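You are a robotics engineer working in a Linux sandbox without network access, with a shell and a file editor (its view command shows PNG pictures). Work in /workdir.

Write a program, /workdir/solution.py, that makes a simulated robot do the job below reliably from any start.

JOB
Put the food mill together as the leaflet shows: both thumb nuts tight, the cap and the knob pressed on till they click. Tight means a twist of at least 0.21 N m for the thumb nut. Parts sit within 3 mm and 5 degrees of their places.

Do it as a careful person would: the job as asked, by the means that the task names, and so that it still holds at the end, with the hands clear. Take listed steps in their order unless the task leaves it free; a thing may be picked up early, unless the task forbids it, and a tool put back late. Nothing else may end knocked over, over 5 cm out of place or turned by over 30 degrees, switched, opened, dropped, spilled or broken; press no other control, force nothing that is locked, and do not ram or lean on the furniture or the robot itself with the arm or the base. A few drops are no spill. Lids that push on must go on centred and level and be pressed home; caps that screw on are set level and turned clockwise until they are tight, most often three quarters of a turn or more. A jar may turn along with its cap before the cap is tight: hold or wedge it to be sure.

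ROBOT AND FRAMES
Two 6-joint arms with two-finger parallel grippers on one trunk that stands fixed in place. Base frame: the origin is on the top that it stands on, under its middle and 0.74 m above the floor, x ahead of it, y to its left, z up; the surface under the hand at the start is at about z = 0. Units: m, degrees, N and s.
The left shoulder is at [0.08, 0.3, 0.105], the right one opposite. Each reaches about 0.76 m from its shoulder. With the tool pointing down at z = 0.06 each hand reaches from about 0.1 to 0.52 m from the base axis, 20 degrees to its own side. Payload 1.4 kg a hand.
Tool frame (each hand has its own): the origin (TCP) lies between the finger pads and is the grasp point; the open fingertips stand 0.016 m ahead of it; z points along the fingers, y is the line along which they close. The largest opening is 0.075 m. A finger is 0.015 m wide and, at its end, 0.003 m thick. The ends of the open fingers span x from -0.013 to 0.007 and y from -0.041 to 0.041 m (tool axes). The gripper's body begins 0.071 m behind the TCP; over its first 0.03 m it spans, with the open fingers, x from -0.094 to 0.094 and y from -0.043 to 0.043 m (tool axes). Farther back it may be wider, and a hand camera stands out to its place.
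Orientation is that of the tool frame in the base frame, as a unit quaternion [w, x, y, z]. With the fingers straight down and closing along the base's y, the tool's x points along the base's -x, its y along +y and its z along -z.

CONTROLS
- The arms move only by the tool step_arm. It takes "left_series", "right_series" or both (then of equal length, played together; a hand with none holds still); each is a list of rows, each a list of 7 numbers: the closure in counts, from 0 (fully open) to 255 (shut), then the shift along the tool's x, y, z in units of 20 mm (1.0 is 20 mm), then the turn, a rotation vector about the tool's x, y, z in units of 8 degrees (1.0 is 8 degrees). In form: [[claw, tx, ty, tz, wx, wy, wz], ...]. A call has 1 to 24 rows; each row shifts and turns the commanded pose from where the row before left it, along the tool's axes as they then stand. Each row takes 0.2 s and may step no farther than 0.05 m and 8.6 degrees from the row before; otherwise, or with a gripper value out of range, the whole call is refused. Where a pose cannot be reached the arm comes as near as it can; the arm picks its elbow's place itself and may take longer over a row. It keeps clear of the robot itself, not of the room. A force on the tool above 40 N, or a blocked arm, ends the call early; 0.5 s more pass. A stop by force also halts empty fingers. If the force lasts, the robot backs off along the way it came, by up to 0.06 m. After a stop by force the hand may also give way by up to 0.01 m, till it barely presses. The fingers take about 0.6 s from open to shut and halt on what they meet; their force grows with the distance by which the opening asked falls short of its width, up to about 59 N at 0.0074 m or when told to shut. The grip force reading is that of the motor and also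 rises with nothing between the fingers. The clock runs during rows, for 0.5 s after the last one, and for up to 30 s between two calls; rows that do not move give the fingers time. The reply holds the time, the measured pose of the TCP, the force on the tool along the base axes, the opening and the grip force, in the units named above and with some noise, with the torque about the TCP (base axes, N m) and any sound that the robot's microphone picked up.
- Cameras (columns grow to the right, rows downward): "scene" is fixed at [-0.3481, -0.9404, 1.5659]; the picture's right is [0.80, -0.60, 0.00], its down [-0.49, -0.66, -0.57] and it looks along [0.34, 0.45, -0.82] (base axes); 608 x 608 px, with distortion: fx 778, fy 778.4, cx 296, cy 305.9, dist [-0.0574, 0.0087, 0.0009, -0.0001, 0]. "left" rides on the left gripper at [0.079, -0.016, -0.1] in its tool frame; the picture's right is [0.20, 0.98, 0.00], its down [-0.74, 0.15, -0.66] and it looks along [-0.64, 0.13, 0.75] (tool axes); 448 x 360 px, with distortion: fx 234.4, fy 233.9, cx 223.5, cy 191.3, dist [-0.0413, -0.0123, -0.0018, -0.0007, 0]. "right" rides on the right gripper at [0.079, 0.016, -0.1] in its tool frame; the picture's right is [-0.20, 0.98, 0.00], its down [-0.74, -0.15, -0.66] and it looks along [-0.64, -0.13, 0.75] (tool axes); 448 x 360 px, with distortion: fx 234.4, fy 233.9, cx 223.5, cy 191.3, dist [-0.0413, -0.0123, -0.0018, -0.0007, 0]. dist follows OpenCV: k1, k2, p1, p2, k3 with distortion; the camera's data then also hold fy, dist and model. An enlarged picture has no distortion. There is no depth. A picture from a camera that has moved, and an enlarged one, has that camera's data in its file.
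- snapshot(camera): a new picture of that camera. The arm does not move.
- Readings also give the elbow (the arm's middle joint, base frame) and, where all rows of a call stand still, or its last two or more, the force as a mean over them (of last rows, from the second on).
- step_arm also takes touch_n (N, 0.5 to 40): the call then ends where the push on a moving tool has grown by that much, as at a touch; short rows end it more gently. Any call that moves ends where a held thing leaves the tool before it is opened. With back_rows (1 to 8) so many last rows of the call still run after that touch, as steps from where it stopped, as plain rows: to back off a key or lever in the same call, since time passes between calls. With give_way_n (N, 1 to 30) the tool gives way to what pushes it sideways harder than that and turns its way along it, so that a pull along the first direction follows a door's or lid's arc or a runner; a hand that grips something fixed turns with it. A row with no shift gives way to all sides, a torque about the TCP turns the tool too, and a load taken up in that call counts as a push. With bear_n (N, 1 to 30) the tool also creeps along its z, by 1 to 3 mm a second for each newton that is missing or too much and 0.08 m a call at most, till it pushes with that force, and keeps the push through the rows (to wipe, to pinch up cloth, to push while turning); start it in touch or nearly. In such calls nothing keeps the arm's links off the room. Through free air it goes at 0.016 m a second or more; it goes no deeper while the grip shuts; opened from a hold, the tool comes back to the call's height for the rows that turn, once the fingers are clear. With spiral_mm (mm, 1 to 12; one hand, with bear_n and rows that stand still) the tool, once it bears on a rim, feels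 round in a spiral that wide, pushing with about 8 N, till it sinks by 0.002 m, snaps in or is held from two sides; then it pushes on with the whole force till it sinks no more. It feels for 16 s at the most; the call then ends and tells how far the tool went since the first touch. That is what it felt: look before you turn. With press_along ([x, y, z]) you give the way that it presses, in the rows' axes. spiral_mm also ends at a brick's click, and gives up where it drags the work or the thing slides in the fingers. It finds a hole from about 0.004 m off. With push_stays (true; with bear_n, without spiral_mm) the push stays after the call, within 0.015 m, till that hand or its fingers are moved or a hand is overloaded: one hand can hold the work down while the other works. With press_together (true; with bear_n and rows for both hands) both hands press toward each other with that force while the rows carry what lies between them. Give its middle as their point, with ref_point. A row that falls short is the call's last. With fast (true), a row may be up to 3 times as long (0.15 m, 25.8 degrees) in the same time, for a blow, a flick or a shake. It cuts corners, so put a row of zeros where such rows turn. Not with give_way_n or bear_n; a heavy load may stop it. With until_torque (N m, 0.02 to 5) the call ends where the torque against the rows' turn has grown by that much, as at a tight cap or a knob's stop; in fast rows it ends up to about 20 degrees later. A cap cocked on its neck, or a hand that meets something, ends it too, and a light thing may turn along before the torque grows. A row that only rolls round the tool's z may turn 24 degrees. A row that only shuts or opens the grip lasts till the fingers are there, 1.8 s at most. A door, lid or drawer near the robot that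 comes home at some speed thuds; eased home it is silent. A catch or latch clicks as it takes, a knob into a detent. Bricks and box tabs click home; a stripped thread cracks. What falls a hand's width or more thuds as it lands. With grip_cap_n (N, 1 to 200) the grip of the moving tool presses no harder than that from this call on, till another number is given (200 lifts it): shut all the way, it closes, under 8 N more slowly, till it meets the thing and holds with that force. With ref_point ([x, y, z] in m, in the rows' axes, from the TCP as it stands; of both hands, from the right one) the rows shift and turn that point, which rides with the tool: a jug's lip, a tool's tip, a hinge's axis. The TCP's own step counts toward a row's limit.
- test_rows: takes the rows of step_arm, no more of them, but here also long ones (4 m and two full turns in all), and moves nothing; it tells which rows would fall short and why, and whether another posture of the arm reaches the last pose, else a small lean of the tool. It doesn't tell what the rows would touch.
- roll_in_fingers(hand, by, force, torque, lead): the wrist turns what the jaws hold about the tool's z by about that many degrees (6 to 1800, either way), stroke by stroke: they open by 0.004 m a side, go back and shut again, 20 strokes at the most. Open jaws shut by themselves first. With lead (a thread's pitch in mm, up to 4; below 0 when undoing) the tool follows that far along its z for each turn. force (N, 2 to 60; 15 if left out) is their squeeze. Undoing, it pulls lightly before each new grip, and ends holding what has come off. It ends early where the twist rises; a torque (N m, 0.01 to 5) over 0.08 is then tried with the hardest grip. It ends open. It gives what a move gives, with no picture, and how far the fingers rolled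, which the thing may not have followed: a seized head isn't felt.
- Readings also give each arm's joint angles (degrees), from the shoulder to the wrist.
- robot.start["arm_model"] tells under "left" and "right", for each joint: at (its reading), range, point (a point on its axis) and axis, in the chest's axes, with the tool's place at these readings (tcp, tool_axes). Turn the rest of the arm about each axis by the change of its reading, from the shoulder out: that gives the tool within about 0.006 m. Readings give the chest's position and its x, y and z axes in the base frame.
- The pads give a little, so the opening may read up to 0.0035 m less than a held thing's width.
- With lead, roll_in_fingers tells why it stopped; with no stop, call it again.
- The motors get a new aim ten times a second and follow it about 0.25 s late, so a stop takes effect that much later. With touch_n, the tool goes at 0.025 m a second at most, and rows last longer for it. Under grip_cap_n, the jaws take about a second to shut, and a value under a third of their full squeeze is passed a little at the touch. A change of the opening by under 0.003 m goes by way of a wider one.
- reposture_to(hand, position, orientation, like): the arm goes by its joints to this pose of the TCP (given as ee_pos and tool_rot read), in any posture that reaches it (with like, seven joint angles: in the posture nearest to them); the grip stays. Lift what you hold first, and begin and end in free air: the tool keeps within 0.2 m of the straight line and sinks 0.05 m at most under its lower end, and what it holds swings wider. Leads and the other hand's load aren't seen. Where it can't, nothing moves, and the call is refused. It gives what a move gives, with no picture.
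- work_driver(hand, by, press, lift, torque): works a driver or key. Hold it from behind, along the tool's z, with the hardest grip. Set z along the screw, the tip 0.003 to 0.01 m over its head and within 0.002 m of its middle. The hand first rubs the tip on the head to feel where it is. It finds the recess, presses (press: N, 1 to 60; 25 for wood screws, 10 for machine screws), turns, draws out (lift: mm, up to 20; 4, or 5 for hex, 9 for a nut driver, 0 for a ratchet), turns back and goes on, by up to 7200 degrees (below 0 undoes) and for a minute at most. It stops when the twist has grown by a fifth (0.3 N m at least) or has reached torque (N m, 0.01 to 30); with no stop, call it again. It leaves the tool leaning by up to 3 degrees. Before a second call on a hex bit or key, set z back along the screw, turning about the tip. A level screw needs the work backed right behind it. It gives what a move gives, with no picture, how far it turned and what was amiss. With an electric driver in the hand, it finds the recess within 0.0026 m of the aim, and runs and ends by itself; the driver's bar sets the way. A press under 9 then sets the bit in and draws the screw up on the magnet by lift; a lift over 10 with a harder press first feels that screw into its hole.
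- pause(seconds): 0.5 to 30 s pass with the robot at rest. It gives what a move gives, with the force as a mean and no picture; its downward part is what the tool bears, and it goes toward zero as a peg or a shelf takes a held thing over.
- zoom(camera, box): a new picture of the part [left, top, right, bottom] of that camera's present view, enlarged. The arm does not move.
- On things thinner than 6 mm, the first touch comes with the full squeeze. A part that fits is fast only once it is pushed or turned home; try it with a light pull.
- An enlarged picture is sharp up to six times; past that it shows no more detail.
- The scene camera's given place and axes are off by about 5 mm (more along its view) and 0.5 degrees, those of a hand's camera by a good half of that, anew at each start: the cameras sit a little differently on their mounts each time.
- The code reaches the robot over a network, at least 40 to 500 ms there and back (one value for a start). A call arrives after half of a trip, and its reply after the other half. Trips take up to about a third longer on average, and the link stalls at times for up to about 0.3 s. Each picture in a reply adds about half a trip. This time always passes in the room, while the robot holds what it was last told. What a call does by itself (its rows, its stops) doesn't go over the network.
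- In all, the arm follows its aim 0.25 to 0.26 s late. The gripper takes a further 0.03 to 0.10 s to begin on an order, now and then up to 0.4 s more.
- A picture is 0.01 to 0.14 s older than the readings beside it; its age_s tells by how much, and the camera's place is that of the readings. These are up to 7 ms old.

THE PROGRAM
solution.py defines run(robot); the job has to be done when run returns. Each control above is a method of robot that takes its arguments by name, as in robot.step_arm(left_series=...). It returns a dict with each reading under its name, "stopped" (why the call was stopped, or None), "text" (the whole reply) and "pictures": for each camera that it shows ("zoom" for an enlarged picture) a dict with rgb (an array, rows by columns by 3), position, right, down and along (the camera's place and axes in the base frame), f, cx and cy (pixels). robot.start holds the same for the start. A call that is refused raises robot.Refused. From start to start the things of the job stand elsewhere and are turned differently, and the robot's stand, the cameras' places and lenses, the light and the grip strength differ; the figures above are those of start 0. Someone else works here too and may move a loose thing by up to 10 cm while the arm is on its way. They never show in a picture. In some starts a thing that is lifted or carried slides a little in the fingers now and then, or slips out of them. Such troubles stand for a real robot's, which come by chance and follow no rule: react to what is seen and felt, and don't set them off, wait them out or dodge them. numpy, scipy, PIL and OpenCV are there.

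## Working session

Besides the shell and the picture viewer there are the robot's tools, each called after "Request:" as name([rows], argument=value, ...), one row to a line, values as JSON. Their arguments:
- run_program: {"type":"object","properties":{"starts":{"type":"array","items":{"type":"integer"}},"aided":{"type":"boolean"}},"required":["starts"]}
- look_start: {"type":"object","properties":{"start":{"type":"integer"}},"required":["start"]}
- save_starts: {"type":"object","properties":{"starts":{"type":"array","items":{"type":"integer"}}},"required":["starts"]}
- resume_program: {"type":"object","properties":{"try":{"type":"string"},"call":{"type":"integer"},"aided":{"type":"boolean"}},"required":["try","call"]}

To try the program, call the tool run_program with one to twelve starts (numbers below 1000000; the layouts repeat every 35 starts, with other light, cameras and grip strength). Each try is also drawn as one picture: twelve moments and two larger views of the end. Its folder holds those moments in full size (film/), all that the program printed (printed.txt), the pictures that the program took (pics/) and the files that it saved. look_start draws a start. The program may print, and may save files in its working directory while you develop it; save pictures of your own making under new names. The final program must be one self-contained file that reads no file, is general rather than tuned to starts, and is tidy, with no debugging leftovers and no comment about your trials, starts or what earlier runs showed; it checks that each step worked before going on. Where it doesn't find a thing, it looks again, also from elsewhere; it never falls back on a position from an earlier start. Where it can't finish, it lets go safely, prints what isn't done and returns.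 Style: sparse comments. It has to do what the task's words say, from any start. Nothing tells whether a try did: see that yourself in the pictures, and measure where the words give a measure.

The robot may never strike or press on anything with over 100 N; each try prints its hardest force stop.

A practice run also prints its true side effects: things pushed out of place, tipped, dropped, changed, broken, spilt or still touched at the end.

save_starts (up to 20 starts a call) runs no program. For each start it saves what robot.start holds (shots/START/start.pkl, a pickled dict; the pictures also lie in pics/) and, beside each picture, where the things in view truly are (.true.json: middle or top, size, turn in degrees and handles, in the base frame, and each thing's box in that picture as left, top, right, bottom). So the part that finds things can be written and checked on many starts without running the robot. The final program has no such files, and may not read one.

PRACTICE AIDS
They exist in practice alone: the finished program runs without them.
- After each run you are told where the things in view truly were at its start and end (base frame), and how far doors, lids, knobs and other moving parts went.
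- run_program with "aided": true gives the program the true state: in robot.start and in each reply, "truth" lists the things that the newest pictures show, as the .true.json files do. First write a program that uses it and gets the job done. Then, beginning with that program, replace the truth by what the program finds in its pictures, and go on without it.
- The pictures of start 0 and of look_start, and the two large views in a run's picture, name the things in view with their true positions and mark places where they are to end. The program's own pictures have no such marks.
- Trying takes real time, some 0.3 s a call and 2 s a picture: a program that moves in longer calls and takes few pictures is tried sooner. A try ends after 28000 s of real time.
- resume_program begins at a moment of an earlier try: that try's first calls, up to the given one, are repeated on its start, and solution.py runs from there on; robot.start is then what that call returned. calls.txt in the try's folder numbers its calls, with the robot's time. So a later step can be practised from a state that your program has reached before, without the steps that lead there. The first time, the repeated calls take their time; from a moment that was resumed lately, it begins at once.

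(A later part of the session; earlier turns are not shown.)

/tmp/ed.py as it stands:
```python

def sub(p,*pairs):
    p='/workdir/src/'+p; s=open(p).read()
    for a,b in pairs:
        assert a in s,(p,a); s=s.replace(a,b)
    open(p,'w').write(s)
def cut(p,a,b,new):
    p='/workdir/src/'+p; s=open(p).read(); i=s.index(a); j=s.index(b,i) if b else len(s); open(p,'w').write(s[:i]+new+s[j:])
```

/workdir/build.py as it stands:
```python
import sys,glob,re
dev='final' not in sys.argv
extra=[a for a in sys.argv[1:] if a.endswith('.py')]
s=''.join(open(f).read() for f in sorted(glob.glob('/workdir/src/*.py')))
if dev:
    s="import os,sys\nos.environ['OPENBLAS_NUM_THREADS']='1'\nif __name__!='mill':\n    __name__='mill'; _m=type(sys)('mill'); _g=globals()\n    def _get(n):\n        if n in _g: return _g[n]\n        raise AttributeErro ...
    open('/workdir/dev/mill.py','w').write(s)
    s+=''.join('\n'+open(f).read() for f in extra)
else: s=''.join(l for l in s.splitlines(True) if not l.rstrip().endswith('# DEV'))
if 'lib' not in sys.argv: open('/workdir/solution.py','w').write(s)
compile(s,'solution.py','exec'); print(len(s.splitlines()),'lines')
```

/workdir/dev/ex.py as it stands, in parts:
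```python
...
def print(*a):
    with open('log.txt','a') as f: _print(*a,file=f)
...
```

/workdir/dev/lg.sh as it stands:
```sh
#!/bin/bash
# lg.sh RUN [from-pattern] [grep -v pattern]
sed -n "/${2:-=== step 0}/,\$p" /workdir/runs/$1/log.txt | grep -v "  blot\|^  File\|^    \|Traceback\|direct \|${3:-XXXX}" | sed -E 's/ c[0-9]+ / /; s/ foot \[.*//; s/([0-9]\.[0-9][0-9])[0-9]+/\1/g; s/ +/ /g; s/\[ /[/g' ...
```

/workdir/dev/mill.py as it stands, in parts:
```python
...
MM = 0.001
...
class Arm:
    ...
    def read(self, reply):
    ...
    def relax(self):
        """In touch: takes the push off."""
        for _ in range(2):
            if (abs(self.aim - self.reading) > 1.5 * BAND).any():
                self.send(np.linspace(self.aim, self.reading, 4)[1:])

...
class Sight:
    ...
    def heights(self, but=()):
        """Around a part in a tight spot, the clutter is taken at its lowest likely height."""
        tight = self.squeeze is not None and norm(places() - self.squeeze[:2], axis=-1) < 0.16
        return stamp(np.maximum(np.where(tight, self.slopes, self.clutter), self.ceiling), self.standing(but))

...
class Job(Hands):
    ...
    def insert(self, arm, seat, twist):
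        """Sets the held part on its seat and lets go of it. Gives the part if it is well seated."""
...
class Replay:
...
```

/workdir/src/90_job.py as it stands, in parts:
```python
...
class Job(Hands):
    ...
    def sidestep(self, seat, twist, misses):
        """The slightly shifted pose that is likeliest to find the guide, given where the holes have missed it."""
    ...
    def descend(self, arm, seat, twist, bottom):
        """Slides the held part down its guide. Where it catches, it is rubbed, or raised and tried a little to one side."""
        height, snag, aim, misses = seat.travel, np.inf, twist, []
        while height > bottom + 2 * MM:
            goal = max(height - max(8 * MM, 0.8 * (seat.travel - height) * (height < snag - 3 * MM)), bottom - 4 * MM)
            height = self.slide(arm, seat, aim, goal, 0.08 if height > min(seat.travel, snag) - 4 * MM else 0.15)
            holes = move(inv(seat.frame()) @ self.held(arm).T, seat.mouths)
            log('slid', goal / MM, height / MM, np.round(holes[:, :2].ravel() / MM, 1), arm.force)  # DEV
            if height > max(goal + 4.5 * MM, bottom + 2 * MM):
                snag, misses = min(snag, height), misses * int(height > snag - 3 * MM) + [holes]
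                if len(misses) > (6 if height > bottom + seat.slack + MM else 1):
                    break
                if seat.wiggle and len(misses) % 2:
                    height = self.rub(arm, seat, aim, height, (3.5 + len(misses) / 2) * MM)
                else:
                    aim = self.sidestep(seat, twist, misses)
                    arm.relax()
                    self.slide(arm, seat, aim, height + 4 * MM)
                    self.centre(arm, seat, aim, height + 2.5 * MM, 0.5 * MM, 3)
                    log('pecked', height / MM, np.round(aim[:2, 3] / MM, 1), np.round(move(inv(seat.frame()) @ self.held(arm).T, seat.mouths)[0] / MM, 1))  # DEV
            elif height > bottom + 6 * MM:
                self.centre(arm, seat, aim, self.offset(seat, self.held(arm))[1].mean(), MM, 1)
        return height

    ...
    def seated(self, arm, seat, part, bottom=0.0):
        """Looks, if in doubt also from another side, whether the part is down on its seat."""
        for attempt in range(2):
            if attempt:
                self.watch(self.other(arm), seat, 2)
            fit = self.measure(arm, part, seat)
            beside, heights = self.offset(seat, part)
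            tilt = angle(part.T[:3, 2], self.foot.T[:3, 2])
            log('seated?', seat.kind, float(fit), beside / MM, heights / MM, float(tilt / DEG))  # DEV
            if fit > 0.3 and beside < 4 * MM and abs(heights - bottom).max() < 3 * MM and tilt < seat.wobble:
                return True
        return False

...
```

```bash
cd /workdir; python - <<'E'
import sys; sys.path.insert(0,'/workdir/dev')
from mill import *
R=Replay('024_start34'); print(R.calls[799][2]['text'][:700]); print(np.round(np.array(R.calls[799][1]['right_series'])[:4],2))
E
ls runs/024_start34 | head -30; cat runs/024_start34/printed.txt; W=150 dev/lg.sh 024_start27 "=== step 0" "cal\|scan" | head -32
```

```text
time_s: 1360.4
left_ee_pos: [0.2626, -0.0163, 0.3028]
left_tool_rot: [0.319, 0.514, 0.737, -0.302]
left_ft_force: [0.1, -0.6, 0.0]
left_moment: [-0.02, 0.02, 0.02]
left_gripper_width: 0.0751
left_grasp_force: 0.0
left_joint angles: [48.5, -2.9, 0.0, 78.2, 56.5, 66.8, -10.8]
left_elbow: [0.0631, 0.2954, 0.3699]
right_ee_pos: [0.2652, -0.2382, 0.1532]
right_tool_rot: [0.093, -0.637, 0.761, 0.076]
right_ft_force: [-0.1, -1.4, 2.3]
right_moment: [0.01, 0.03, 0.03]
right_gripper_width: 0.0229
right_grasp_force: 52.8
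right_joint angles: [17.5, -13.7, 0.0, 109.0, 78.1, 77.8, -61.7]
right_elbow: [0.0223, -0.3156, 0.3613]
right joints allow a turn about the tool's z of: [200.0, -50.0]
chest position:
[[255.     0.06  -0.02   0.13  -0.07   0.03   0.06]
 [255.     0.15   0.23  -0.14  -0.23   0.02  -0.72]
 [255.     0.09   0.25  -0.12  -0.23  -0.01  -0.72]
 [255.    -0.05   0.14  -0.05  -0.25  -0.02  -1.01]]
calls.txt
cp_0096_step0.pkl
cp_0096_step_.pkl
cp_0120_hover_tube.pkl
cp_0135_step1.pkl
cp_0167_hover_tube.pkl
cp_0190_step2.pkl
cp_0223_hover_bowl.pkl
cp_0239_step3.pkl
cp_0277_hover_hopper.pkl
cp_0298_step4.pkl
cp_0331_hover_sieve.pkl
cp_0344_step5.pkl
cp_0376_hover_paddle.pkl
cp_0393_step6.pkl
cp_0421_hover_bush.pkl
cp_0437_step7.pkl
cp_0467_hover_bridge.pkl
cp_0487_step8.pkl
cp_0541_hover_nut.pkl
cp_0626_step9.pkl
cp_0654_hover_nut.pkl
cp_0759_step10.pkl
cp_0790_hover_crank.pkl
cp_0806_step11.pkl
cp_0837_hover_knob.pkl
cp_0848_step12.pkl
cp_0876_hover_cap.pkl
film
film.png
The food mill is put together.
 175.0 #97 === step 0 tube
 205.5 #103 inspect tube 0.87 [0.27 -0.25 0.06] [-0.75 -1.48 -1.49] 0.01
 205.5 #103 plan tube 2.09 right True pitch 22.50 False None
 210.7 #106 pregrasp tube 0.76 [4.86 0.92 0.07] [-0.01]
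 218.8 #112 at grasp [0.28 -0.37 -1.11] [2.2 1.5 -0.3]
 220.1 #113 gripped 20.70 [0.16 0.26 -0.93]
 224.1 #116 held [np.float64(0.61), np.float64(0.48)]
 224.1 #116 in hand tube 0.66 moved [1.82 -0.90 1.34] [-0.73 -0.16 0.3 ] [-0.93]
 224.1 #117 stack [np.float64(0.9)] [-0.41 0.21] -0.12
 234.9 #125 held [np.float64(0.59), np.float64(0.42)]
 234.9 #125 measure tube [1, 1, 1] 0.73 0.65 moved [1.59 0.83 0.28] [-0.68 2.06 0.65] st [-0.5 4.1 0.5]
 238.6 #129 held [np.float64(0.66), np.float64(0.58)]
 238.6 #129 measure tube [1, 1, 1] 0.77 0.88 moved [-0.15 -0.16 -3.90] [0.11 0.24 0.01] st [1. 5.5 0.2]
 248.4 #136 line up 3.00 [-0.11] settled 2.30
 248.4 #139 held [np.float64(0.56), np.float64(0.41)]
 248.4 #139 measure tube [1, 1, 1] 0.75 0.71 moved [0.77 0.04 -0.10] [0.23 0.41 -0.10] st [1.7 5.7 -0.7]
 253.9 #143 line up 2.03 [4.52] settled 2.78
 253.9 #146 held [np.float64(0.58), np.float64(0.45)]
 253.9 #146 measure tube [1, 1, 1] 0.79 0.74 moved [-0.10 0.09 0.16] [0.11 -0.77 -0.01] st [2.4 6. -1.3]
 256.1 #147 line up 2.92 [5.39] settled 0.61
 259.6 #148 slid 116.70 110.72 [0. -0.8] [1.2 2.6 1.2]
 262.3 #149 slid 99.54 95.94 [-0.6 0.5] [0.8 3. 1. ]
 265.6 #150 slid 72.94 69.92 [-3. -0.] [1.7 2.7 0.4]
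 270.3 #152 slid 26.11 29.53 [-6.5 2.5] [2.6 1.8 0.4]
 274.5 #154 slid -4.00 1.09 [-7.3 3.6] [0.1 0.6 3.8]
 279.2 #159 measure tube [1, 1] 0.56 0.83 moved [0.76 0.75 -2.75] [0.82 -5.04 0.23] st [4.7 9.6 0.9]
 279.2 #159 seated? tube 0.56 5.16 [-3.87] 6.62
 283.8 #163 measure tube [1, 1, 1] 0.67 0.81 moved [-2.70 -3.52 -2.82] [-0.98 7.86 0.50] st [4.3 9.1 1.7]
 283.8 #163 seated? tube 0.67 1.75 [-7.51] 1.33
 283.8 #163 TROUBLE the tube is not well seated 
 303.6 #175 inspect tube 0.84 [0.26 0.04 0.07] [0.22 -8.08 3.20] 0.82
 303.6 #175 plan tube 2.40 left True pitch 22.50 False None
```

```bash
cd /workdir; cat > /tmp/e2.py <<'E'
exec(open('/tmp/ed.py').read())
sub('90_job.py',("""                    break
                if seat.wiggle and len(misses) % 2:
""","""                    break
                arm.relax()
                if seat.wiggle and len(misses) % 2:
"""),("""                    aim = self.sidestep(seat, twist, misses)
                    arm.relax()
""","""                    aim = self.sidestep(seat, twist, misses)
"""))
E
python /tmp/e2.py; W=150 dev/lg.sh 024_start32 "=== step 0" "cal\|scan\|held" | head -36; grep -h "lens" runs/024_start32/log.txt | cut -c1-150
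```

```text
 188.1 #92 === step 0 tube
 223.4 #100 inspect tube 0.88 [0.27 -0.14 0.06] [0.34 2.85 -1.38] 0.81
 223.4 #100 plan tube 3.10 right True pitch 30.00 False None
 233.3 #104 pregrasp tube 0.77 [3.53 0.13 0.02] [1.91]
 240.1 #107 at grasp [-0.25 0.38 -0.78] [-1.2 0.1 1.4]
 241.6 #108 gripped 20.60 [-0.35 0.47 -0.68]
 246.0 #111 in hand tube 0.89 moved [-0.53 -0.29 1.21] [-0.14 1.05 0.07] [-0.00]
 246.0 #112 stack [np.float64(0.78)] [-0.15 -0.66] 0.02
 255.6 #116 measure tube [1] 0.80 0.67 moved [0.07 -0.04 -0.32] [0.03 1.72 -0.04] st [0.3 -0.6 -0.4]
 260.2 #118 measure tube [1] 0.80 0.91 moved [0.31 1.53 -0.93] [-0.26 -1.36 0.14] st [5.1 3.2 -0.5]
 271.6 #124 line up 4.77 [3.58] settled 2.34
 271.6 #125 measure tube [1] 0.86 0.81 moved [1.02 1.31 -0.48] [0.28 -2.15 -0.15] st [3.9 2.7 -0.4]
 277.7 #128 line up 1.85 [7.86] settled 0.19
 282.2 #129 slid 116.70 111.69 [0.3 0.4] [1. 4.2 2.3]
 286.4 #130 slid 101.29 94.59 [-0.8 0.2] [1.8 3.4 1.8]
 290.9 #131 slid 70.51 71.25 [-1.3 -0.1] [1.1 1.6 1.9]
 296.3 #133 slid 28.50 31.86 [-2.7 0.2] [0.7 2.6 0.9]
 301.1 #135 slid -4.00 1.97 [-2.9 0.6] [0.4 1. 2.9]
 306.4 #139 measure tube [1] 0.80 0.84 moved [-0.96 1.25 -2.86] [-0.01 -4.74 0.20] st [2.6 6. 1.7]
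 306.4 #139 seated? tube 0.80 1.38 [-3.27] 5.25
 306.4 #140 measure tube [1] 0.83 0.90 moved [-0.69 -1.10 -0.08] [-0.02 1.49 0.07] st [2.1 5.6 2.5]
 306.4 #140 seated? tube 0.83 1.00 [-4.13] 3.80
 306.4 #140 TROUBLE the tube is not well seated 
 329.4 #153 inspect tube 0.81 [0.25 0.14 0.07] [1.15 -2.84 -0.42] 0.85
 329.4 #153 plan tube 2.83 left True pitch 22.50 False None
 338.7 #158 pregrasp tube 0.67 [-0.04 -2.31 0.02] [1.91]
 346.0 #162 at grasp [-0.45 -0.11 0.16] [1.2 -0.6 1.2]
 347.5 #163 gripped 19.90 [-0.25 0.2 0.05]
 352.4 #165 in hand tube 0.96 moved [-0.63 0.61 1.12] [0.37 0.97 -0.29] [-0.09]
 352.4 #166 stack [np.float64(0.83)] [0.04 0.10] 0.01
 361.3 #172 measure tube [1, 1, 1] 0.98 0.86 moved [-1.08 1.24 2.13] [-0.23 -0.75 -0.25] st [-0.9 0.4 -0.4]
 365.5 #176 measure tube [1, 1, 1] 0.97 0.88 moved [0.09 -0.13 0.05] [-0.08 0.06 0.05] st [-1.3 0. -0.1]
 371.5 #179 line up 3.34 [6.50] settled 0.50
 374.6 #180 slid 116.70 115.85 [-0.9 0. ] [0.8 -1.2 0.5]
 376.9 #181 slid 107.85 109.20 [0.2 -0.5] [1.2 -0.8 0.7]
 379.4 #182 slid 96.80 97.32 [-0.3 -0.3] [1.8 0.1 0.1]
  39.0 #20 c2 lens left [ 3.624 -1.764  1.904] 0.697
  67.9 #34 c3 lens right [ 0.015 -2.346 -3.141] 0.607
```

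```bash
cd /workdir; cat > /tmp/e3.py <<'E'
exec(open('/tmp/ed.py').read())
sub('90_job.py',("""            if fit > 0.3 and beside < 4 * MM and abs(heights - bottom).max() < 3 * MM and tilt < seat.wobble:
""","""            if fit > 0.3 and beside < 4 * MM and -6 * MM < heights.max() - bottom < 3 * MM and tilt < seat.wobble:
"""))
E
python /tmp/e3.py; ls runs | grep "^02" | tr '\n' ' '; python build.py; timeout 300 python -u dev/dry.py 70 48 25 2>&1 | tail -20 | cut -c1-200; df -h /workdir | tail -1
```

```text
020_start1 020_start36 021_start20 021_start21 021_start22 021_start23 021_start24 021_start25 021_start46 021_start48 021_start50 021_start52 021_start53 021_start70 022_start10 022_start12 022_start14 022_start16 022_start19 022_start2 022_start55 022_start58 022_start7 022_start81 022_start85 022_start87 023_start0 024_start26 024_start27 024_start28 024_start29 024_start30 024_start31 024_start32 024_start33 024_start34 024_start37 024_start45 024_start51 2721 lines
70 cpu 11 t 1130 calls 460 pics 242 rep 47 later nut8/8 cap10/10 nut:r8!>r4sr33 cap:r8!>r23
48 cpu 12 t 1168 calls 473 pics 233 rep 48 later nutinf/3 (r23 9) capinf/inf nut:r30>r0sr33 cap:r23!
25 cpu 14 t 1153 calls 478 pics 216 rep 51 later  nut:r0>l8sl27
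/dev/vda        252G   21G   61G  26% /
```

```bash
cd /workdir; rm -rf /tmp/src025; cp -r src /tmp/src025
```

```text
(no output)
```

Request:
run_program(starts=[38,39,40,41,43,44,71,64,65,68,120,122], aided=false)

```text
start 38: the program ran to its end; ended at 1542 s after 937 calls; force stops 0; side effects: none; picture: runs/025_start38/film.png
truly, at the start (base frame, m): catch bowl middle [0.392, -0.507, 0.039], turned -90.0 degrees; spacer tube middle [0.272, -0.447, 0.064], turned -90.0 degrees; spacer tube middle [0.207, -0.447, 0.064], turned -90.0 degrees; mill hopper middle [0.38, 0.023, 0.046], turned -90.0 degrees; sieve disc middle [0.19, -0.065, 0.028], turned -16.0 degrees; mill paddle middle [0.127, 0.095, 0.045], turned 93.0 degrees; thrust bush middle [0.135, -0.536, 0.014], turned -92.0 degrees; mill bridge middle [0.412, -0.262, 0.031], turned -90.0 degrees; mill crank middle [0.393, -0.637, 0.042], turned 0.0 degrees; thumb nut middle [0.178, -0.647, 0.025], turned 160.0 degrees; thumb nut middle [0.267, -0.636, 0.025], turned 82.0 degrees; spindle cap middle [0.244, -0.718, 0.009], turned 168.0 degrees; crank knob middle [0.369, -0.726, 0.021], turned 151.0 degrees; blue tea towel middle [0.407, 0.294, 0.019]; red napkin middle [0.353, 0.262, 0.035]; linen basket middle [0.427, 0.273, 0.033], turned 0.0 degrees
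truly, at the end (base frame, m): catch bowl middle [0.257, -0.262, 0.051], turned 48.0 degrees; spacer tube middle [0.257, -0.16, 0.075], turned -34.0 degrees; spacer tube middle [0.257, -0.364, 0.075], turned -55.0 degrees; mill hopper middle [0.257, -0.262, 0.097], turned -90.0 degrees; sieve disc middle [0.256, -0.261, 0.082], turned -68.0 degrees; mill paddle middle [0.256, -0.261, 0.117], turned -1.0 degrees; thrust bush middle [0.256, -0.261, 0.113], turned -4.0 degrees; mill bridge middle [0.257, -0.263, 0.132], turned -91.0 degrees; mill crank middle [0.256, -0.231, 0.154], turned 91.0 degrees; thumb nut middle [0.257, -0.364, 0.146], turned 170.0 degrees; thumb nut middle [0.257, -0.16, 0.146], turned 126.0 degrees; spindle cap middle [0.256, -0.261, 0.16], turned -106.0 degrees; crank knob middle [0.256, -0.199, 0.169], turned -123.0 degrees; mill foot middle [0.257, -0.262, 0.085], turned -90.0 degrees; mill board middle [0.322, -0.262, 0.016], turned -90.0 degrees; red napkin middle [0.353, 0.262, 0.035]
The food mill is put together.

start 39: the program ran to its end; ended at 1789 s after 994 calls; force stops 0; side effects: none; picture: runs/025_start39/film.png
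truly, at the start (base frame, m): catch bowl middle [0.392, -0.507, 0.039], turned -90.0 degrees; spacer tube middle [0.272, -0.447, 0.064], turned -90.0 degrees; spacer tube middle [0.207, -0.447, 0.064], turned -90.0 degrees; mill hopper middle [0.38, 0.023, 0.046], turned -90.0 degrees; sieve disc middle [0.232, -0.057, 0.028], turned -90.0 degrees; mill paddle middle [0.185, 0.11, 0.059], turned 6.0 degrees; thrust bush middle [0.252, -0.517, 0.03], turned 168.0 degrees; mill bridge middle [0.412, -0.262, 0.031], turned -90.0 degrees; mill crank middle [0.393, -0.637, 0.042], turned 0.0 degrees; thumb nut middle [0.41, -0.717, 0.009], turned 124.0 degrees; thumb nut middle [0.153, -0.498, 0.012], turned -19.0 degrees; spindle cap middle [0.122, -0.626, 0.009], turned -148.0 degrees; crank knob middle [0.217, -0.572, 0.037], turned 55.0 degrees; blue tea towel middle [0.407, 0.294, 0.019]; red napkin middle [0.353, 0.262, 0.035]; linen basket middle [0.427, 0.273, 0.033], turned 0.0 degrees
truly, at the end (base frame, m): catch bowl middle [0.243, -0.275, 0.059], turned 16.0 degrees; spacer tube middle [0.257, -0.161, 0.075], turned -18.0 degrees; spacer tube middle [0.257, -0.364, 0.075], turned -59.0 degrees; mill hopper middle [0.257, -0.262, 0.097], turned -90.0 degrees; sieve disc middle [0.255, -0.262, 0.082], turned -135.0 degrees; mill paddle middle [0.255, -0.262, 0.117], turned -90.0 degrees; thrust bush middle [0.255, -0.263, 0.113], turned -131.0 degrees; mill bridge middle [0.256, -0.263, 0.132], turned -90.0 degrees; mill crank middle [0.254, -0.231, 0.154], turned 91.0 degrees; thumb nut middle [0.257, -0.364, 0.146], turned 111.0 degrees; thumb nut middle [0.257, -0.16, 0.146], turned -14.0 degrees; spindle cap middle [0.255, -0.262, 0.16], turned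 63.0 degrees; crank knob middle [0.254, -0.199, 0.169], turned 146.0 degrees; mill foot middle [0.257, -0.262, 0.085], turned -90.0 degrees; red napkin middle [0.353, 0.262, 0.035]; mill board middle [0.322, -0.262, 0.016], turned -90.0 degrees
The food mill is put together.

start 40: the program ran to its end; ended at 1531 s after 950 calls; force stops 0; side effects: none; picture: runs/025_start40/film.png
truly, at the start (base frame, m): catch bowl middle [0.392, -0.507, 0.039], turned -90.0 degrees; spacer tube middle [0.272, -0.447, 0.064], turned -90.0 degrees; spacer tube middle [0.207, -0.447, 0.064], turned -90.0 degrees; mill hopper middle [0.38, 0.023, 0.046], turned -90.0 degrees; sieve disc middle [0.144, 0.018, 0.022], turned 87.0 degrees; mill paddle middle [0.197, 0.179, 0.045], turned 157.0 degrees; thrust bush middle [0.138, -0.526, 0.011], turned 79.0 degrees; mill bridge middle [0.412, -0.262, 0.031], turned -90.0 degrees; mill crank middle [0.393, -0.637, 0.042], turned 0.0 degrees; thumb nut middle [0.362, -0.376, 0.025], turned 135.0 degrees; thumb nut middle [0.154, -0.565, 0.012], turned 158.0 degrees; spindle cap middle [0.105, -0.505, 0.009], turned -91.0 degrees; crank knob middle [0.279, -0.542, 0.037], turned 119.0 degrees; red napkin middle [0.353, 0.262, 0.035]; blue tea towel middle [0.407, 0.294, 0.019]; linen basket middle [0.427, 0.273, 0.033], turned 0.0 degrees
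truly, at the end (base frame, m): catch bowl middle [0.257, -0.262, 0.051], turned 35.0 degrees; spacer tube middle [0.257, -0.159, 0.075], turned -12.0 degrees; spacer tube middle [0.257, -0.364, 0.075], turned -68.0 degrees; mill hopper middle [0.257, -0.263, 0.097], turned -91.0 degrees; sieve disc middle [0.256, -0.263, 0.082], turned 28.0 degrees; mill paddle middle [0.256, -0.262, 0.117], turned 89.0 degrees; thrust bush middle [0.255, -0.262, 0.113], turned -74.0 degrees; mill bridge middle [0.257, -0.261, 0.132], turned -90.0 degrees; mill crank middle [0.256, -0.231, 0.154], turned 90.0 degrees; thumb nut middle [0.257, -0.16, 0.146], turned 79.0 degrees; thumb nut middle [0.257, -0.364, 0.146], turned -83.0 degrees; spindle cap middle [0.256, -0.262, 0.16], turned 28.0 degrees; crank knob middle [0.256, -0.199, 0.169], turned -165.0 degrees; mill foot middle [0.257, -0.262, 0.085], turned -90.0 degrees; mill board middle [0.322, -0.262, 0.016], turned -90.0 degrees; red napkin middle [0.353, 0.262, 0.035]
The food mill is put together.

start 41: the program ran to its end; ended at 1454 s after 905 calls; force stops 0; side effects: none; picture: runs/025_start41/film.png
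truly, at the start (base frame, m): catch bowl middle [0.392, -0.507, 0.039], turned -90.0 degrees; spacer tube middle [0.272, -0.447, 0.064], turned -90.0 degrees; spacer tube middle [0.207, -0.447, 0.064], turned -90.0 degrees; mill hopper middle [0.38, 0.023, 0.046], turned -90.0 degrees; sieve disc middle [0.159, 0.14, 0.026], turned 98.0 degrees; mill paddle middle [0.116, -0.008, 0.043], turned 73.0 degrees; thrust bush middle [0.177, -0.647, 0.03], turned -173.0 degrees; mill bridge middle [0.412, -0.262, 0.031], turned -90.0 degrees; mill crank middle [0.393, -0.637, 0.042], turned 0.0 degrees; thumb nut middle [0.214, -0.545, 0.025], turned 41.0 degrees; thumb nut middle [0.148, -0.493, 0.009], turned -144.0 degrees; spindle cap middle [0.357, -0.695, 0.009], turned 114.0 degrees; crank knob middle [0.29, -0.712, 0.021], turned 45.0 degrees; red napkin middle [0.353, 0.262, 0.035]; blue tea towel middle [0.407, 0.294, 0.019]; linen basket middle [0.427, 0.273, 0.033], turned 0.0 degrees
truly, at the end (base frame, m): catch bowl middle [0.257, -0.262, 0.051], turned 43.0 degrees; spacer tube middle [0.257, -0.16, 0.075], turned -32.0 degrees; spacer tube middle [0.256, -0.364, 0.075], turned -58.0 degrees; mill hopper middle [0.257, -0.263, 0.097], turned -91.0 degrees; sieve disc middle [0.257, -0.262, 0.082], turned 97.0 degrees; mill paddle middle [0.258, -0.262, 0.117], turned 0.0 degrees; thrust bush middle [0.257, -0.261, 0.113], turned -86.0 degrees; mill bridge middle [0.257, -0.263, 0.132], turned -90.0 degrees; mill crank middle [0.256, -0.23, 0.154], turned 91.0 degrees; thumb nut middle [0.257, -0.364, 0.146], turned 41.0 degrees; thumb nut middle [0.257, -0.16, 0.146], turned 3.0 degrees; spindle cap middle [0.258, -0.262, 0.16], turned -157.0 degrees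; crank knob middle [0.256, -0.199, 0.169], turned 134.0 degrees; mill foot middle [0.257, -0.262, 0.085], turned -90.0 degrees; mill board middle [0.322, -0.262, 0.016], turned -90.0 degrees; red napkin middle [0.353, 0.262, 0.035]
The food mill is put together.

start 43: the program ran to its end; ended at 1643 s after 945 calls; force stops 0; side effects: none; picture: runs/025_start43/film.png
truly, at the start (base frame, m): catch bowl middle [0.392, -0.507, 0.039], turned -90.0 degrees; spacer tube middle [0.272, -0.447, 0.064], turned -90.0 degrees; spacer tube middle [0.207, -0.447, 0.064], turned -90.0 degrees; mill hopper middle [0.38, 0.023, 0.046], turned -90.0 degrees; sieve disc middle [0.232, -0.057, 0.028], turned -90.0 degrees; mill paddle middle [0.208, 0.13, 0.059], turned -75.0 degrees; thrust bush middle [0.472, -0.379, 0.03], turned 123.0 degrees; mill bridge middle [0.412, -0.262, 0.031], turned -90.0 degrees; mill crank middle [0.393, -0.637, 0.042], turned 0.0 degrees; thumb nut middle [0.436, -0.701, 0.009], turned 124.0 degrees; thumb nut middle [0.138, -0.563, 0.015], turned -87.0 degrees; spindle cap middle [0.245, -0.654, 0.025], turned 114.0 degrees; crank knob middle [0.17, -0.645, 0.037], turned 38.0 degrees; blue tea towel middle [0.407, 0.294, 0.019]; red napkin middle [0.353, 0.262, 0.035]; linen basket middle [0.427, 0.273, 0.033], turned 0.0 degrees
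truly, at the end (base frame, m): catch bowl middle [0.257, -0.262, 0.051], turned 37.0 degrees; spacer tube middle [0.257, -0.16, 0.075], turned -20.0 degrees; spacer tube middle [0.256, -0.364, 0.075], turned -32.0 degrees; mill hopper middle [0.257, -0.263, 0.097], turned -90.0 degrees; sieve disc middle [0.255, -0.262, 0.082], turned -133.0 degrees; mill paddle middle [0.255, -0.261, 0.117], turned -89.0 degrees; thrust bush middle [0.256, -0.262, 0.113], turned 125.0 degrees; mill bridge middle [0.257, -0.263, 0.132], turned -90.0 degrees; mill crank middle [0.255, -0.231, 0.154], turned 90.0 degrees; thumb nut middle [0.257, -0.364, 0.146], turned 143.0 degrees; thumb nut middle [0.257, -0.16, 0.146], turned 35.0 degrees; spindle cap middle [0.255, -0.262, 0.16], turned -170.0 degrees; crank knob middle [0.255, -0.199, 0.169], turned 142.0 degrees; mill foot middle [0.257, -0.262, 0.085], turned -90.0 degrees; mill board middle [0.322, -0.262, 0.016], turned -90.0 degrees; red napkin middle [0.353, 0.262, 0.035]
The food mill is put together.

start 44: the program ran to its end; ended at 1777 s after 931 calls; force stops 0; side effects: none; picture: runs/025_start44/film.png
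truly, at the start (base frame, m): catch bowl middle [0.392, -0.507, 0.039], turned -90.0 degrees; spacer tube middle [0.272, -0.447, 0.064], turned -90.0 degrees; spacer tube middle [0.207, -0.447, 0.064], turned -90.0 degrees; mill hopper middle [0.38, 0.023, 0.046], turned -90.0 degrees; sieve disc middle [0.205, -0.041, 0.028], turned 76.0 degrees; mill paddle middle [0.138, 0.108, 0.045], turned -125.0 degrees; thrust bush middle [0.444, -0.691, 0.014], turned 81.0 degrees; mill bridge middle [0.412, -0.262, 0.031], turned -90.0 degrees; mill crank middle [0.393, -0.637, 0.042], turned 0.0 degrees; thumb nut middle [0.256, -0.574, 0.025], turned -116.0 degrees; thumb nut middle [0.397, -0.707, 0.009], turned 35.0 degrees; spindle cap middle [0.459, -0.372, 0.025], turned -21.0 degrees; crank knob middle [0.325, -0.789, 0.015], turned 10.0 degrees; red napkin middle [0.353, 0.262, 0.035]; blue tea towel middle [0.407, 0.294, 0.019]; linen basket middle [0.427, 0.273, 0.033], turned 0.0 degrees
truly, at the end (base frame, m): catch bowl middle [0.257, -0.261, 0.051], turned 45.0 degrees; spacer tube middle [0.257, -0.159, 0.075], turned -21.0 degrees; spacer tube middle [0.256, -0.363, 0.075], turned -51.0 degrees; mill hopper middle [0.256, -0.261, 0.097], turned -90.0 degrees; sieve disc middle [0.255, -0.261, 0.082], turned 25.0 degrees; mill paddle middle [0.256, -0.261, 0.117], turned 178.0 degrees; thrust bush middle [0.256, -0.26, 0.113], turned 152.0 degrees; mill bridge middle [0.256, -0.261, 0.132], turned -90.0 degrees; mill crank middle [0.255, -0.23, 0.154], turned 90.0 degrees; thumb nut middle [0.257, -0.16, 0.146], turned -69.0 degrees; thumb nut middle [0.256, -0.364, 0.146], turned 4.0 degrees; spindle cap middle [0.256, -0.261, 0.16], turned -9.0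 degrees; crank knob middle [0.255, -0.198, 0.169], turned 29.0 degrees; mill foot middle [0.257, -0.262, 0.085], turned -90.0 degrees; mill board middle [0.322, -0.262, 0.016], turned -90.0 degrees; red napkin middle [0.353, 0.262, 0.035]
The food mill is put together.

start 71: the program ran to its end; ended at 1839 s after 1115 calls; force stops 0; side effects: none; picture: runs/025_start71/film.png
truly, at the start (base frame, m): catch bowl middle [0.392, -0.207, 0.039], turned -90.0 degrees; spacer tube middle [0.207, -0.147, 0.064], turned -90.0 degrees; mill hopper middle [0.38, 0.323, 0.046], turned -90.0 degrees; sieve disc middle [0.198, 0.261, 0.028], turned -98.0 degrees; mill paddle middle [0.136, 0.391, 0.045], turned 75.0 degrees; thrust bush middle [0.122, 0.02, 0.014], turned 127.0 degrees; mill bridge middle [0.412, 0.038, 0.031], turned -90.0 degrees; mill crank middle [0.393, -0.337, 0.042], turned 0.0 degrees; thumb nut middle [0.109, -0.119, 0.009], turned 24.0 degrees; thumb nut middle [0.416, -0.397, 0.009], turned 76.0 degrees; spindle cap middle [0.182, -0.364, 0.025], turned 103.0 degrees; crank knob middle [0.201, -0.243, 0.037], turned 45.0 degrees; yellow t-shirt middle [0.608, -0.29, 0.039]; shirt basket middle [0.599, -0.3, 0.033], turned -90.0 degrees; mill leaflet middle [0.597, 0.124, 0.133], turned -91.0 degrees; red napkin middle [0.353, 0.562, 0.035]
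truly, at the end (base frame, m): catch bowl middle [0.257, 0.038, 0.051], turned -25.0 degrees; mill hopper middle [0.257, 0.037, 0.097], turned -90.0 degrees; sieve disc middle [0.258, 0.038, 0.082], turned -87.0 degrees; mill paddle middle [0.259, 0.038, 0.117], turned -87.0 degrees; thrust bush middle [0.259, 0.039, 0.113], turned 27.0 degrees; mill bridge middle [0.257, 0.039, 0.132], turned -90.0 degrees; mill crank middle [0.259, 0.07, 0.154], turned 91.0 degrees; thumb nut middle [0.257, 0.14, 0.146], turned -51.0 degrees; thumb nut middle [0.257, -0.064, 0.146], turned -133.0 degrees; spindle cap middle [0.259, 0.038, 0.16], turned -14.0 degrees; crank knob middle [0.258, 0.102, 0.169], turned 121.0 degrees; red napkin middle [0.353, 0.562, 0.035]; mill foot middle [0.257, 0.038, 0.085], turned -90.0 degrees; blue tea towel middle [0.407, 0.594, 0.019]; linen basket middle [0.427, 0.573, 0.033], turned 0.0 degrees; mill board middle [0.322, 0.038, 0.016], turned -90.0 degrees
The food mill is put together.

start 64: the program ran to its end; ended at 1475 s after 930 calls; force stops 0; side effects: none; picture: runs/025_start64/film.png
truly, at the start (base frame, m): catch bowl middle [0.374, -0.475, 0.039], turned -1.0 degrees; spacer tube middle [0.272, -0.447, 0.064], turned -90.0 degrees; spacer tube middle [0.207, -0.447, 0.064], turned -90.0 degrees; mill hopper middle [0.38, 0.023, 0.046], turned -90.0 degrees; sieve disc middle [0.169, -0.056, 0.028], turned -125.0 degrees; mill paddle middle [0.181, 0.084, 0.059], turned 66.0 degrees; thrust bush middle [0.445, -0.578, 0.03], turned 107.0 degrees; mill bridge middle [0.412, -0.262, 0.031], turned -90.0 degrees; mill crank middle [0.393, -0.637, 0.042], turned 0.0 degrees; thumb nut middle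 [0.214, -0.537, 0.025], turned -13.0 degrees; thumb nut middle [0.208, -0.661, 0.025], turned 102.0 degrees; spindle cap middle [0.411, -0.706, 0.009], turned 61.0 degrees; crank knob middle [0.141, -0.627, 0.021], turned -117.0 degrees; blue tea towel middle [0.407, 0.294, 0.019]; red napkin middle [0.353, 0.262, 0.035]; linen basket middle [0.427, 0.273, 0.033], turned 0.0 degrees
truly, at the end (base frame, m): catch bowl middle [0.257, -0.262, 0.051], turned 120.0 degrees; spacer tube middle [0.257, -0.16, 0.075], turned -19.0 degrees; spacer tube middle [0.257, -0.363, 0.075], turned -56.0 degrees; mill hopper middle [0.257, -0.261, 0.097], turned -90.0 degrees; sieve disc middle [0.257, -0.261, 0.082], turned -169.0 degrees; mill paddle middle [0.258, -0.261, 0.117], turned -1.0 degrees; thrust bush middle [0.258, -0.262, 0.113], turned 107.0 degrees; mill bridge middle [0.257, -0.261, 0.132], turned -90.0 degrees; mill crank middle [0.258, -0.23, 0.154], turned 91.0 degrees; thumb nut middle [0.257, -0.16, 0.146], turned 38.0 degrees; thumb nut middle [0.257, -0.364, 0.146], turned 107.0 degrees; spindle cap middle [0.258, -0.261, 0.16], turned 121.0 degrees; crank knob middle [0.257, -0.198, 0.169], turned -57.0 degrees; mill foot middle [0.257, -0.262, 0.085], turned -90.0 degrees; red napkin middle [0.353, 0.262, 0.035]; mill board middle [0.322, -0.262, 0.016], turned -90.0 degrees
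The food mill is put together.

start 65: the program ran to its end; ended at 1633 s after 1001 calls; force stops 0; side effects: none; picture: runs/025_start65/film.png
truly, at the start (base frame, m): catch bowl middle [0.392, -0.507, 0.039], turned -90.0 degrees; spacer tube middle [0.272, -0.447, 0.064], turned -90.0 degrees; spacer tube middle [0.207, -0.447, 0.064], turned -90.0 degrees; mill hopper middle [0.38, 0.023, 0.046], turned -90.0 degrees; sieve disc middle [0.232, -0.057, 0.028], turned -90.0 degrees; mill paddle middle [0.174, 0.081, 0.059], turned -146.0 degrees; thrust bush middle [0.234, -0.655, 0.03], turned 87.0 degrees; mill bridge middle [0.412, -0.262, 0.031], turned -90.0 degrees; mill crank middle [0.393, -0.637, 0.042], turned 0.0 degrees; thumb nut middle [0.155, -0.556, 0.014], turned 39.0 degrees; thumb nut middle [0.291, -0.654, 0.025], turned -84.0 degrees; spindle cap middle [0.341, -0.692, 0.009], turned -117.0 degrees; crank knob middle [0.188, -0.656, 0.037], turned -150.0 degrees; blue tea towel middle [0.407, 0.294, 0.019]; red napkin middle [0.353, 0.262, 0.035]; linen basket middle [0.427, 0.273, 0.033], turned 0.0 degrees
truly, at the end (base frame, m): catch bowl middle [0.257, -0.262, 0.051], turned 52.0 degrees; spacer tube middle [0.257, -0.16, 0.075], turned -27.0 degrees; spacer tube middle [0.257, -0.363, 0.075], turned -61.0 degrees; mill hopper middle [0.257, -0.262, 0.097], turned -90.0 degrees; sieve disc middle [0.256, -0.263, 0.082], turned -130.0 degrees; mill paddle middle [0.257, -0.264, 0.117], turned 180.0 degrees; thrust bush middle [0.257, -0.263, 0.113], turned 133.0 degrees; mill bridge middle [0.256, -0.263, 0.132], turned -90.0 degrees; mill crank middle [0.257, -0.233, 0.154], turned 91.0 degrees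; thumb nut middle [0.257, -0.16, 0.146], turned -115.0 degrees; thumb nut middle [0.257, -0.364, 0.146], turned -85.0 degrees; spindle cap middle [0.257, -0.264, 0.16], turned -32.0 degrees; crank knob middle [0.257, -0.201, 0.169], turned -44.0 degrees; mill foot middle [0.257, -0.262, 0.085], turned -90.0 degrees; mill board middle [0.322, -0.262, 0.016], turned -90.0 degrees; red napkin middle [0.353, 0.262, 0.035]
The food mill is put together.

start 68: the program ran to its end; ended at 2262 s after 1290 calls; force stops 0; side effects: none; picture: runs/025_start68/film.png
truly, at the start (base frame, m): catch bowl middle [0.392, -0.207, 0.039], turned -90.0 degrees; spacer tube middle [0.272, -0.147, 0.064], turned -90.0 degrees; spacer tube middle [0.207, -0.147, 0.064], turned -90.0 degrees; mill hopper middle [0.38, 0.323, 0.046], turned -90.0 degrees; sieve disc middle [0.195, 0.243, 0.028], turned -14.0 degrees; thrust bush middle [0.306, -0.321, 0.03], turned -112.0 degrees; mill bridge middle [0.412, 0.038, 0.031], turned -90.0 degrees; mill crank middle [0.393, -0.337, 0.042], turned 0.0 degrees; thumb nut middle [0.256, -0.297, 0.025], turned 119.0 degrees; thumb nut middle [0.363, 0.041, 0.025], turned 167.0 degrees; spindle cap middle [0.434, -0.404, 0.009], turned -106.0 degrees; crank knob middle [0.245, -0.397, 0.021], turned 144.0 degrees; yellow t-shirt middle [0.608, -0.29, 0.039]; shirt basket middle [0.599, -0.3, 0.033], turned -90.0 degrees; red napkin middle [0.353, 0.562, 0.035]; mill board middle [0.322, 0.038, 0.016], turned -90.0 degrees
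truly, at the end (base frame, m): catch bowl middle [0.257, 0.038, 0.051], turned -13.0 degrees; spacer tube middle [0.258, 0.14, 0.075], turned -69.0 degrees; spacer tube middle [0.257, -0.063, 0.075], turned -77.0 degrees; mill hopper middle [0.256, 0.039, 0.097], turned -90.0 degrees; sieve disc middle [0.255, 0.038, 0.082], turned -69.0 degrees; mill paddle middle [0.256, 0.039, 0.117], turned 0.0 degrees; thrust bush middle [0.257, 0.039, 0.113], turned -35.0 degrees; mill bridge middle [0.256, 0.039, 0.132], turned -90.0 degrees; mill crank middle [0.255, 0.07, 0.154], turned 91.0 degrees; thumb nut middle [0.256, -0.064, 0.146], turned 55.0 degrees; thumb nut middle [0.257, 0.14, 0.146], turned 169.0 degrees; spindle cap middle [0.256, 0.039, 0.16], turned -47.0 degrees; crank knob middle [0.255, 0.102, 0.169], turned -96.0 degrees; red napkin middle [0.353, 0.562, 0.035]; blue tea towel middle [0.407, 0.594, 0.019]; linen basket middle [0.427, 0.573, 0.033], turned 0.0 degrees
The food mill is put together.

start 120: the program ran to its end; ended at 1382 s after 813 calls; force stops 0; side effects: none; picture: runs/025_start120/film.png
truly, at the start (base frame, m): catch bowl middle [0.379, -0.508, 0.039], turned 93.0 degrees; spacer tube middle [0.272, -0.447, 0.064], turned -90.0 degrees; spacer tube middle [0.207, -0.447, 0.064], turned -90.0 degrees; mill hopper middle [0.38, 0.023, 0.046], turned -90.0 degrees; sieve disc middle [0.22, -0.074, 0.028], turned 87.0 degrees; mill paddle middle [0.132, 0.067, 0.045], turned 79.0 degrees; thrust bush middle [0.131, -0.598, 0.011], turned -89.0 degrees; mill bridge middle [0.412, -0.262, 0.031], turned -90.0 degrees; mill crank middle [0.393, -0.637, 0.042], turned 0.0 degrees; thumb nut middle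 [0.264, -0.735, 0.009], turned 171.0 degrees; thumb nut middle [0.146, -0.29, 0.009], turned 98.0 degrees; spindle cap middle [0.38, -0.71, 0.009], turned 10.0 degrees; crank knob middle [0.23, -0.708, 0.015], turned -55.0 degrees; red napkin middle [0.353, 0.262, 0.035]; blue tea towel middle [0.407, 0.294, 0.019]; linen basket middle [0.427, 0.273, 0.033], turned 0.0 degrees
truly, at the end (base frame, m): catch bowl middle [0.258, -0.262, 0.051], turned -136.0 degrees; spacer tube middle [0.257, -0.364, 0.076], turned -74.0 degrees; mill hopper middle [0.257, -0.262, 0.098], turned -90.0 degrees; sieve disc middle [0.258, -0.263, 0.083], turned 53.0 degrees; mill paddle middle [0.257, -0.263, 0.117], turned 0.0 degrees; thrust bush middle [0.257, -0.264, 0.113], turned 153.0 degrees; mill bridge middle [0.257, -0.262, 0.132], turned -90.0 degrees; mill crank middle [0.392, -0.637, 0.042], turned 0.0 degrees; thumb nut middle [0.264, -0.735, 0.009], turned 171.0 degrees; thumb nut middle [0.108, -0.328, 0.009], turned 98.0 degrees; spindle cap middle [0.38, -0.71, 0.009], turned 10.0 degrees; crank knob middle [0.23, -0.708, 0.015], turned -55.0 degrees; mill foot middle [0.257, -0.262, 0.085], turned -90.0 degrees; mill board middle [0.322, -0.262, 0.016], turned -90.0 degrees; red napkin middle [0.353, 0.262, 0.035]; pitted date middle [0.239, 0.572, 0.019], turned -3.0 degrees
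Not done: the nut could not be put on. Parts still to be put on: nut, nut, crank, knob, cap.

start 122: the program ran to its end; ended at 1701 s after 1003 calls; force stops 0; side effects: none; picture: runs/025_start122/film.png
truly, at the start (base frame, m): catch bowl middle [0.392, -0.507, 0.039], turned -90.0 degrees; spacer tube middle [0.272, -0.447, 0.064], turned -90.0 degrees; spacer tube middle [0.207, -0.447, 0.064], turned -90.0 degrees; mill hopper middle [0.38, 0.023, 0.046], turned -90.0 degrees; sieve disc middle [0.232, -0.057, 0.028], turned -90.0 degrees; mill paddle middle [0.182, 0.078, 0.059], turned -10.0 degrees; thrust bush middle [0.353, -0.7, 0.014], turned -39.0 degrees; mill bridge middle [0.412, -0.262, 0.031], turned -90.0 degrees; mill crank middle [0.393, -0.637, 0.042], turned 0.0 degrees; thumb nut middle [0.154, -0.529, 0.012], turned -15.0 degrees; thumb nut middle [0.146, -0.25, 0.009], turned 121.0 degrees; spindle cap middle [0.143, -0.316, 0.009], turned 170.0 degrees; crank knob middle [0.134, -0.614, 0.021], turned 157.0 degrees; blue tea towel middle [0.407, 0.294, 0.019]; red napkin middle [0.353, 0.262, 0.035]; linen basket middle [0.427, 0.273, 0.033], turned 0.0 degrees
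truly, at the end (base frame, m): catch bowl middle [0.257, -0.262, 0.051], turned 46.0 degrees; spacer tube middle [0.257, -0.16, 0.075], turned -33.0 degrees; spacer tube middle [0.256, -0.364, 0.075], turned -55.0 degrees; mill hopper middle [0.256, -0.261, 0.097], turned -90.0 degrees; sieve disc middle [0.257, -0.261, 0.082], turned -129.0 degrees; mill paddle middle [0.257, -0.261, 0.117], turned -91.0 degrees; thrust bush middle [0.257, -0.262, 0.113], turned 23.0 degrees; mill bridge middle [0.256, -0.263, 0.132], turned -90.0 degrees; mill crank middle [0.256, -0.231, 0.154], turned 91.0 degrees; thumb nut middle [0.257, -0.364, 0.146], turned 120.0 degrees; thumb nut middle [0.257, -0.16, 0.146], turned 18.0 degrees; spindle cap middle [0.257, -0.262, 0.16], turned -146.0 degrees; crank knob middle [0.256, -0.199, 0.169], turned -98.0 degrees; mill foot middle [0.257, -0.262, 0.085], turned -90.0 degrees; mill board middle [0.322, -0.262, 0.016], turned -90.0 degrees; red napkin middle [0.353, 0.262, 0.035]
The food mill is put together.
```

```bash
cd /workdir; for s in 38 39 40 41 43 44 71 64 65 68 120 122; do echo "== $s"; grep -E "TROUBLE|GAVE|stopped|HEARD (thud|pop)|searched|later" runs/025_start$s/log.txt | grep -v "until\|torque" | awk '{ if ($4=="later") { if ($6>12) print } else print }' | sed 's/ c[0-9]* / /' | cut -c1-130 | head -14; done
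```

```text
== 38
== 39
== 40
== 41
== 43
== 44
== 71
 423.1 #230 TROUBLE the tube does not go down onto its seat 
 858.3 #542 TROUBLE the bush is no longer where it was 
 908.4 #573 searched bush look_around 10 []
== 64
== 65
 554.2 #353 TROUBLE the paddle is no longer where it was 
 607.8 #388 searched paddle look_around 10 []
 834.4 #549 TROUBLE the fingers are blocked at the nut 
 857.2 #564 TROUBLE the fingers are blocked at the nut 
 882.3 #580 TROUBLE the fingers are blocked at the nut 
== 68
 174.9 #91 later cap inf inf
1137.1 #684 TROUBLE the bridge does not go down onto its seat 
1225.0 #740 TROUBLE the nut is no longer where it was 
1240.2 #750 TROUBLE the nut is no longer where it was 
1255.1 #760 TROUBLE the nut is no longer where it was 
1275.0 #771 TROUBLE the nut is no longer where it was 
1312.2 #790 TROUBLE the fingers missed the nut 
1365.8 #818 searched nut look_around 10 []
1408.8 #839 TROUBLE there is no free way to the nut 
== 120
 181.1 #95 later nut inf inf
 735.7 #426 TROUBLE the fingers are blocked at the bush 
 765.5 #443 TROUBLE the fingers are blocked at the bush 
 796.3 #460 TROUBLE the fingers are blocked at the bush 
1069.8 #622 searched nut look_around 6 []
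1137.3 #657 searched nut look_closely 13 [('nut', 1)]
1249.7 #709 searched nut look_around 31 []
1269.9 #720 TROUBLE there is no way to grasp the nut 
1276.1 #726 TROUBLE there is no way to grasp the nut 
1283.1 #733 TROUBLE there is no way to grasp the nut 
1290.0 #739 TROUBLE there is no way to grasp the nut 
1300.6 #747 TROUBLE there is no way to grasp the nut 
1307.5 #754 TROUBLE there is no way to grasp the nut 
1314.4 #760 TROUBLE there is no way to grasp the nut 
== 122
 171.2 #91 later nut inf 4.863
 249.2 #129 later cap inf 11.243
```

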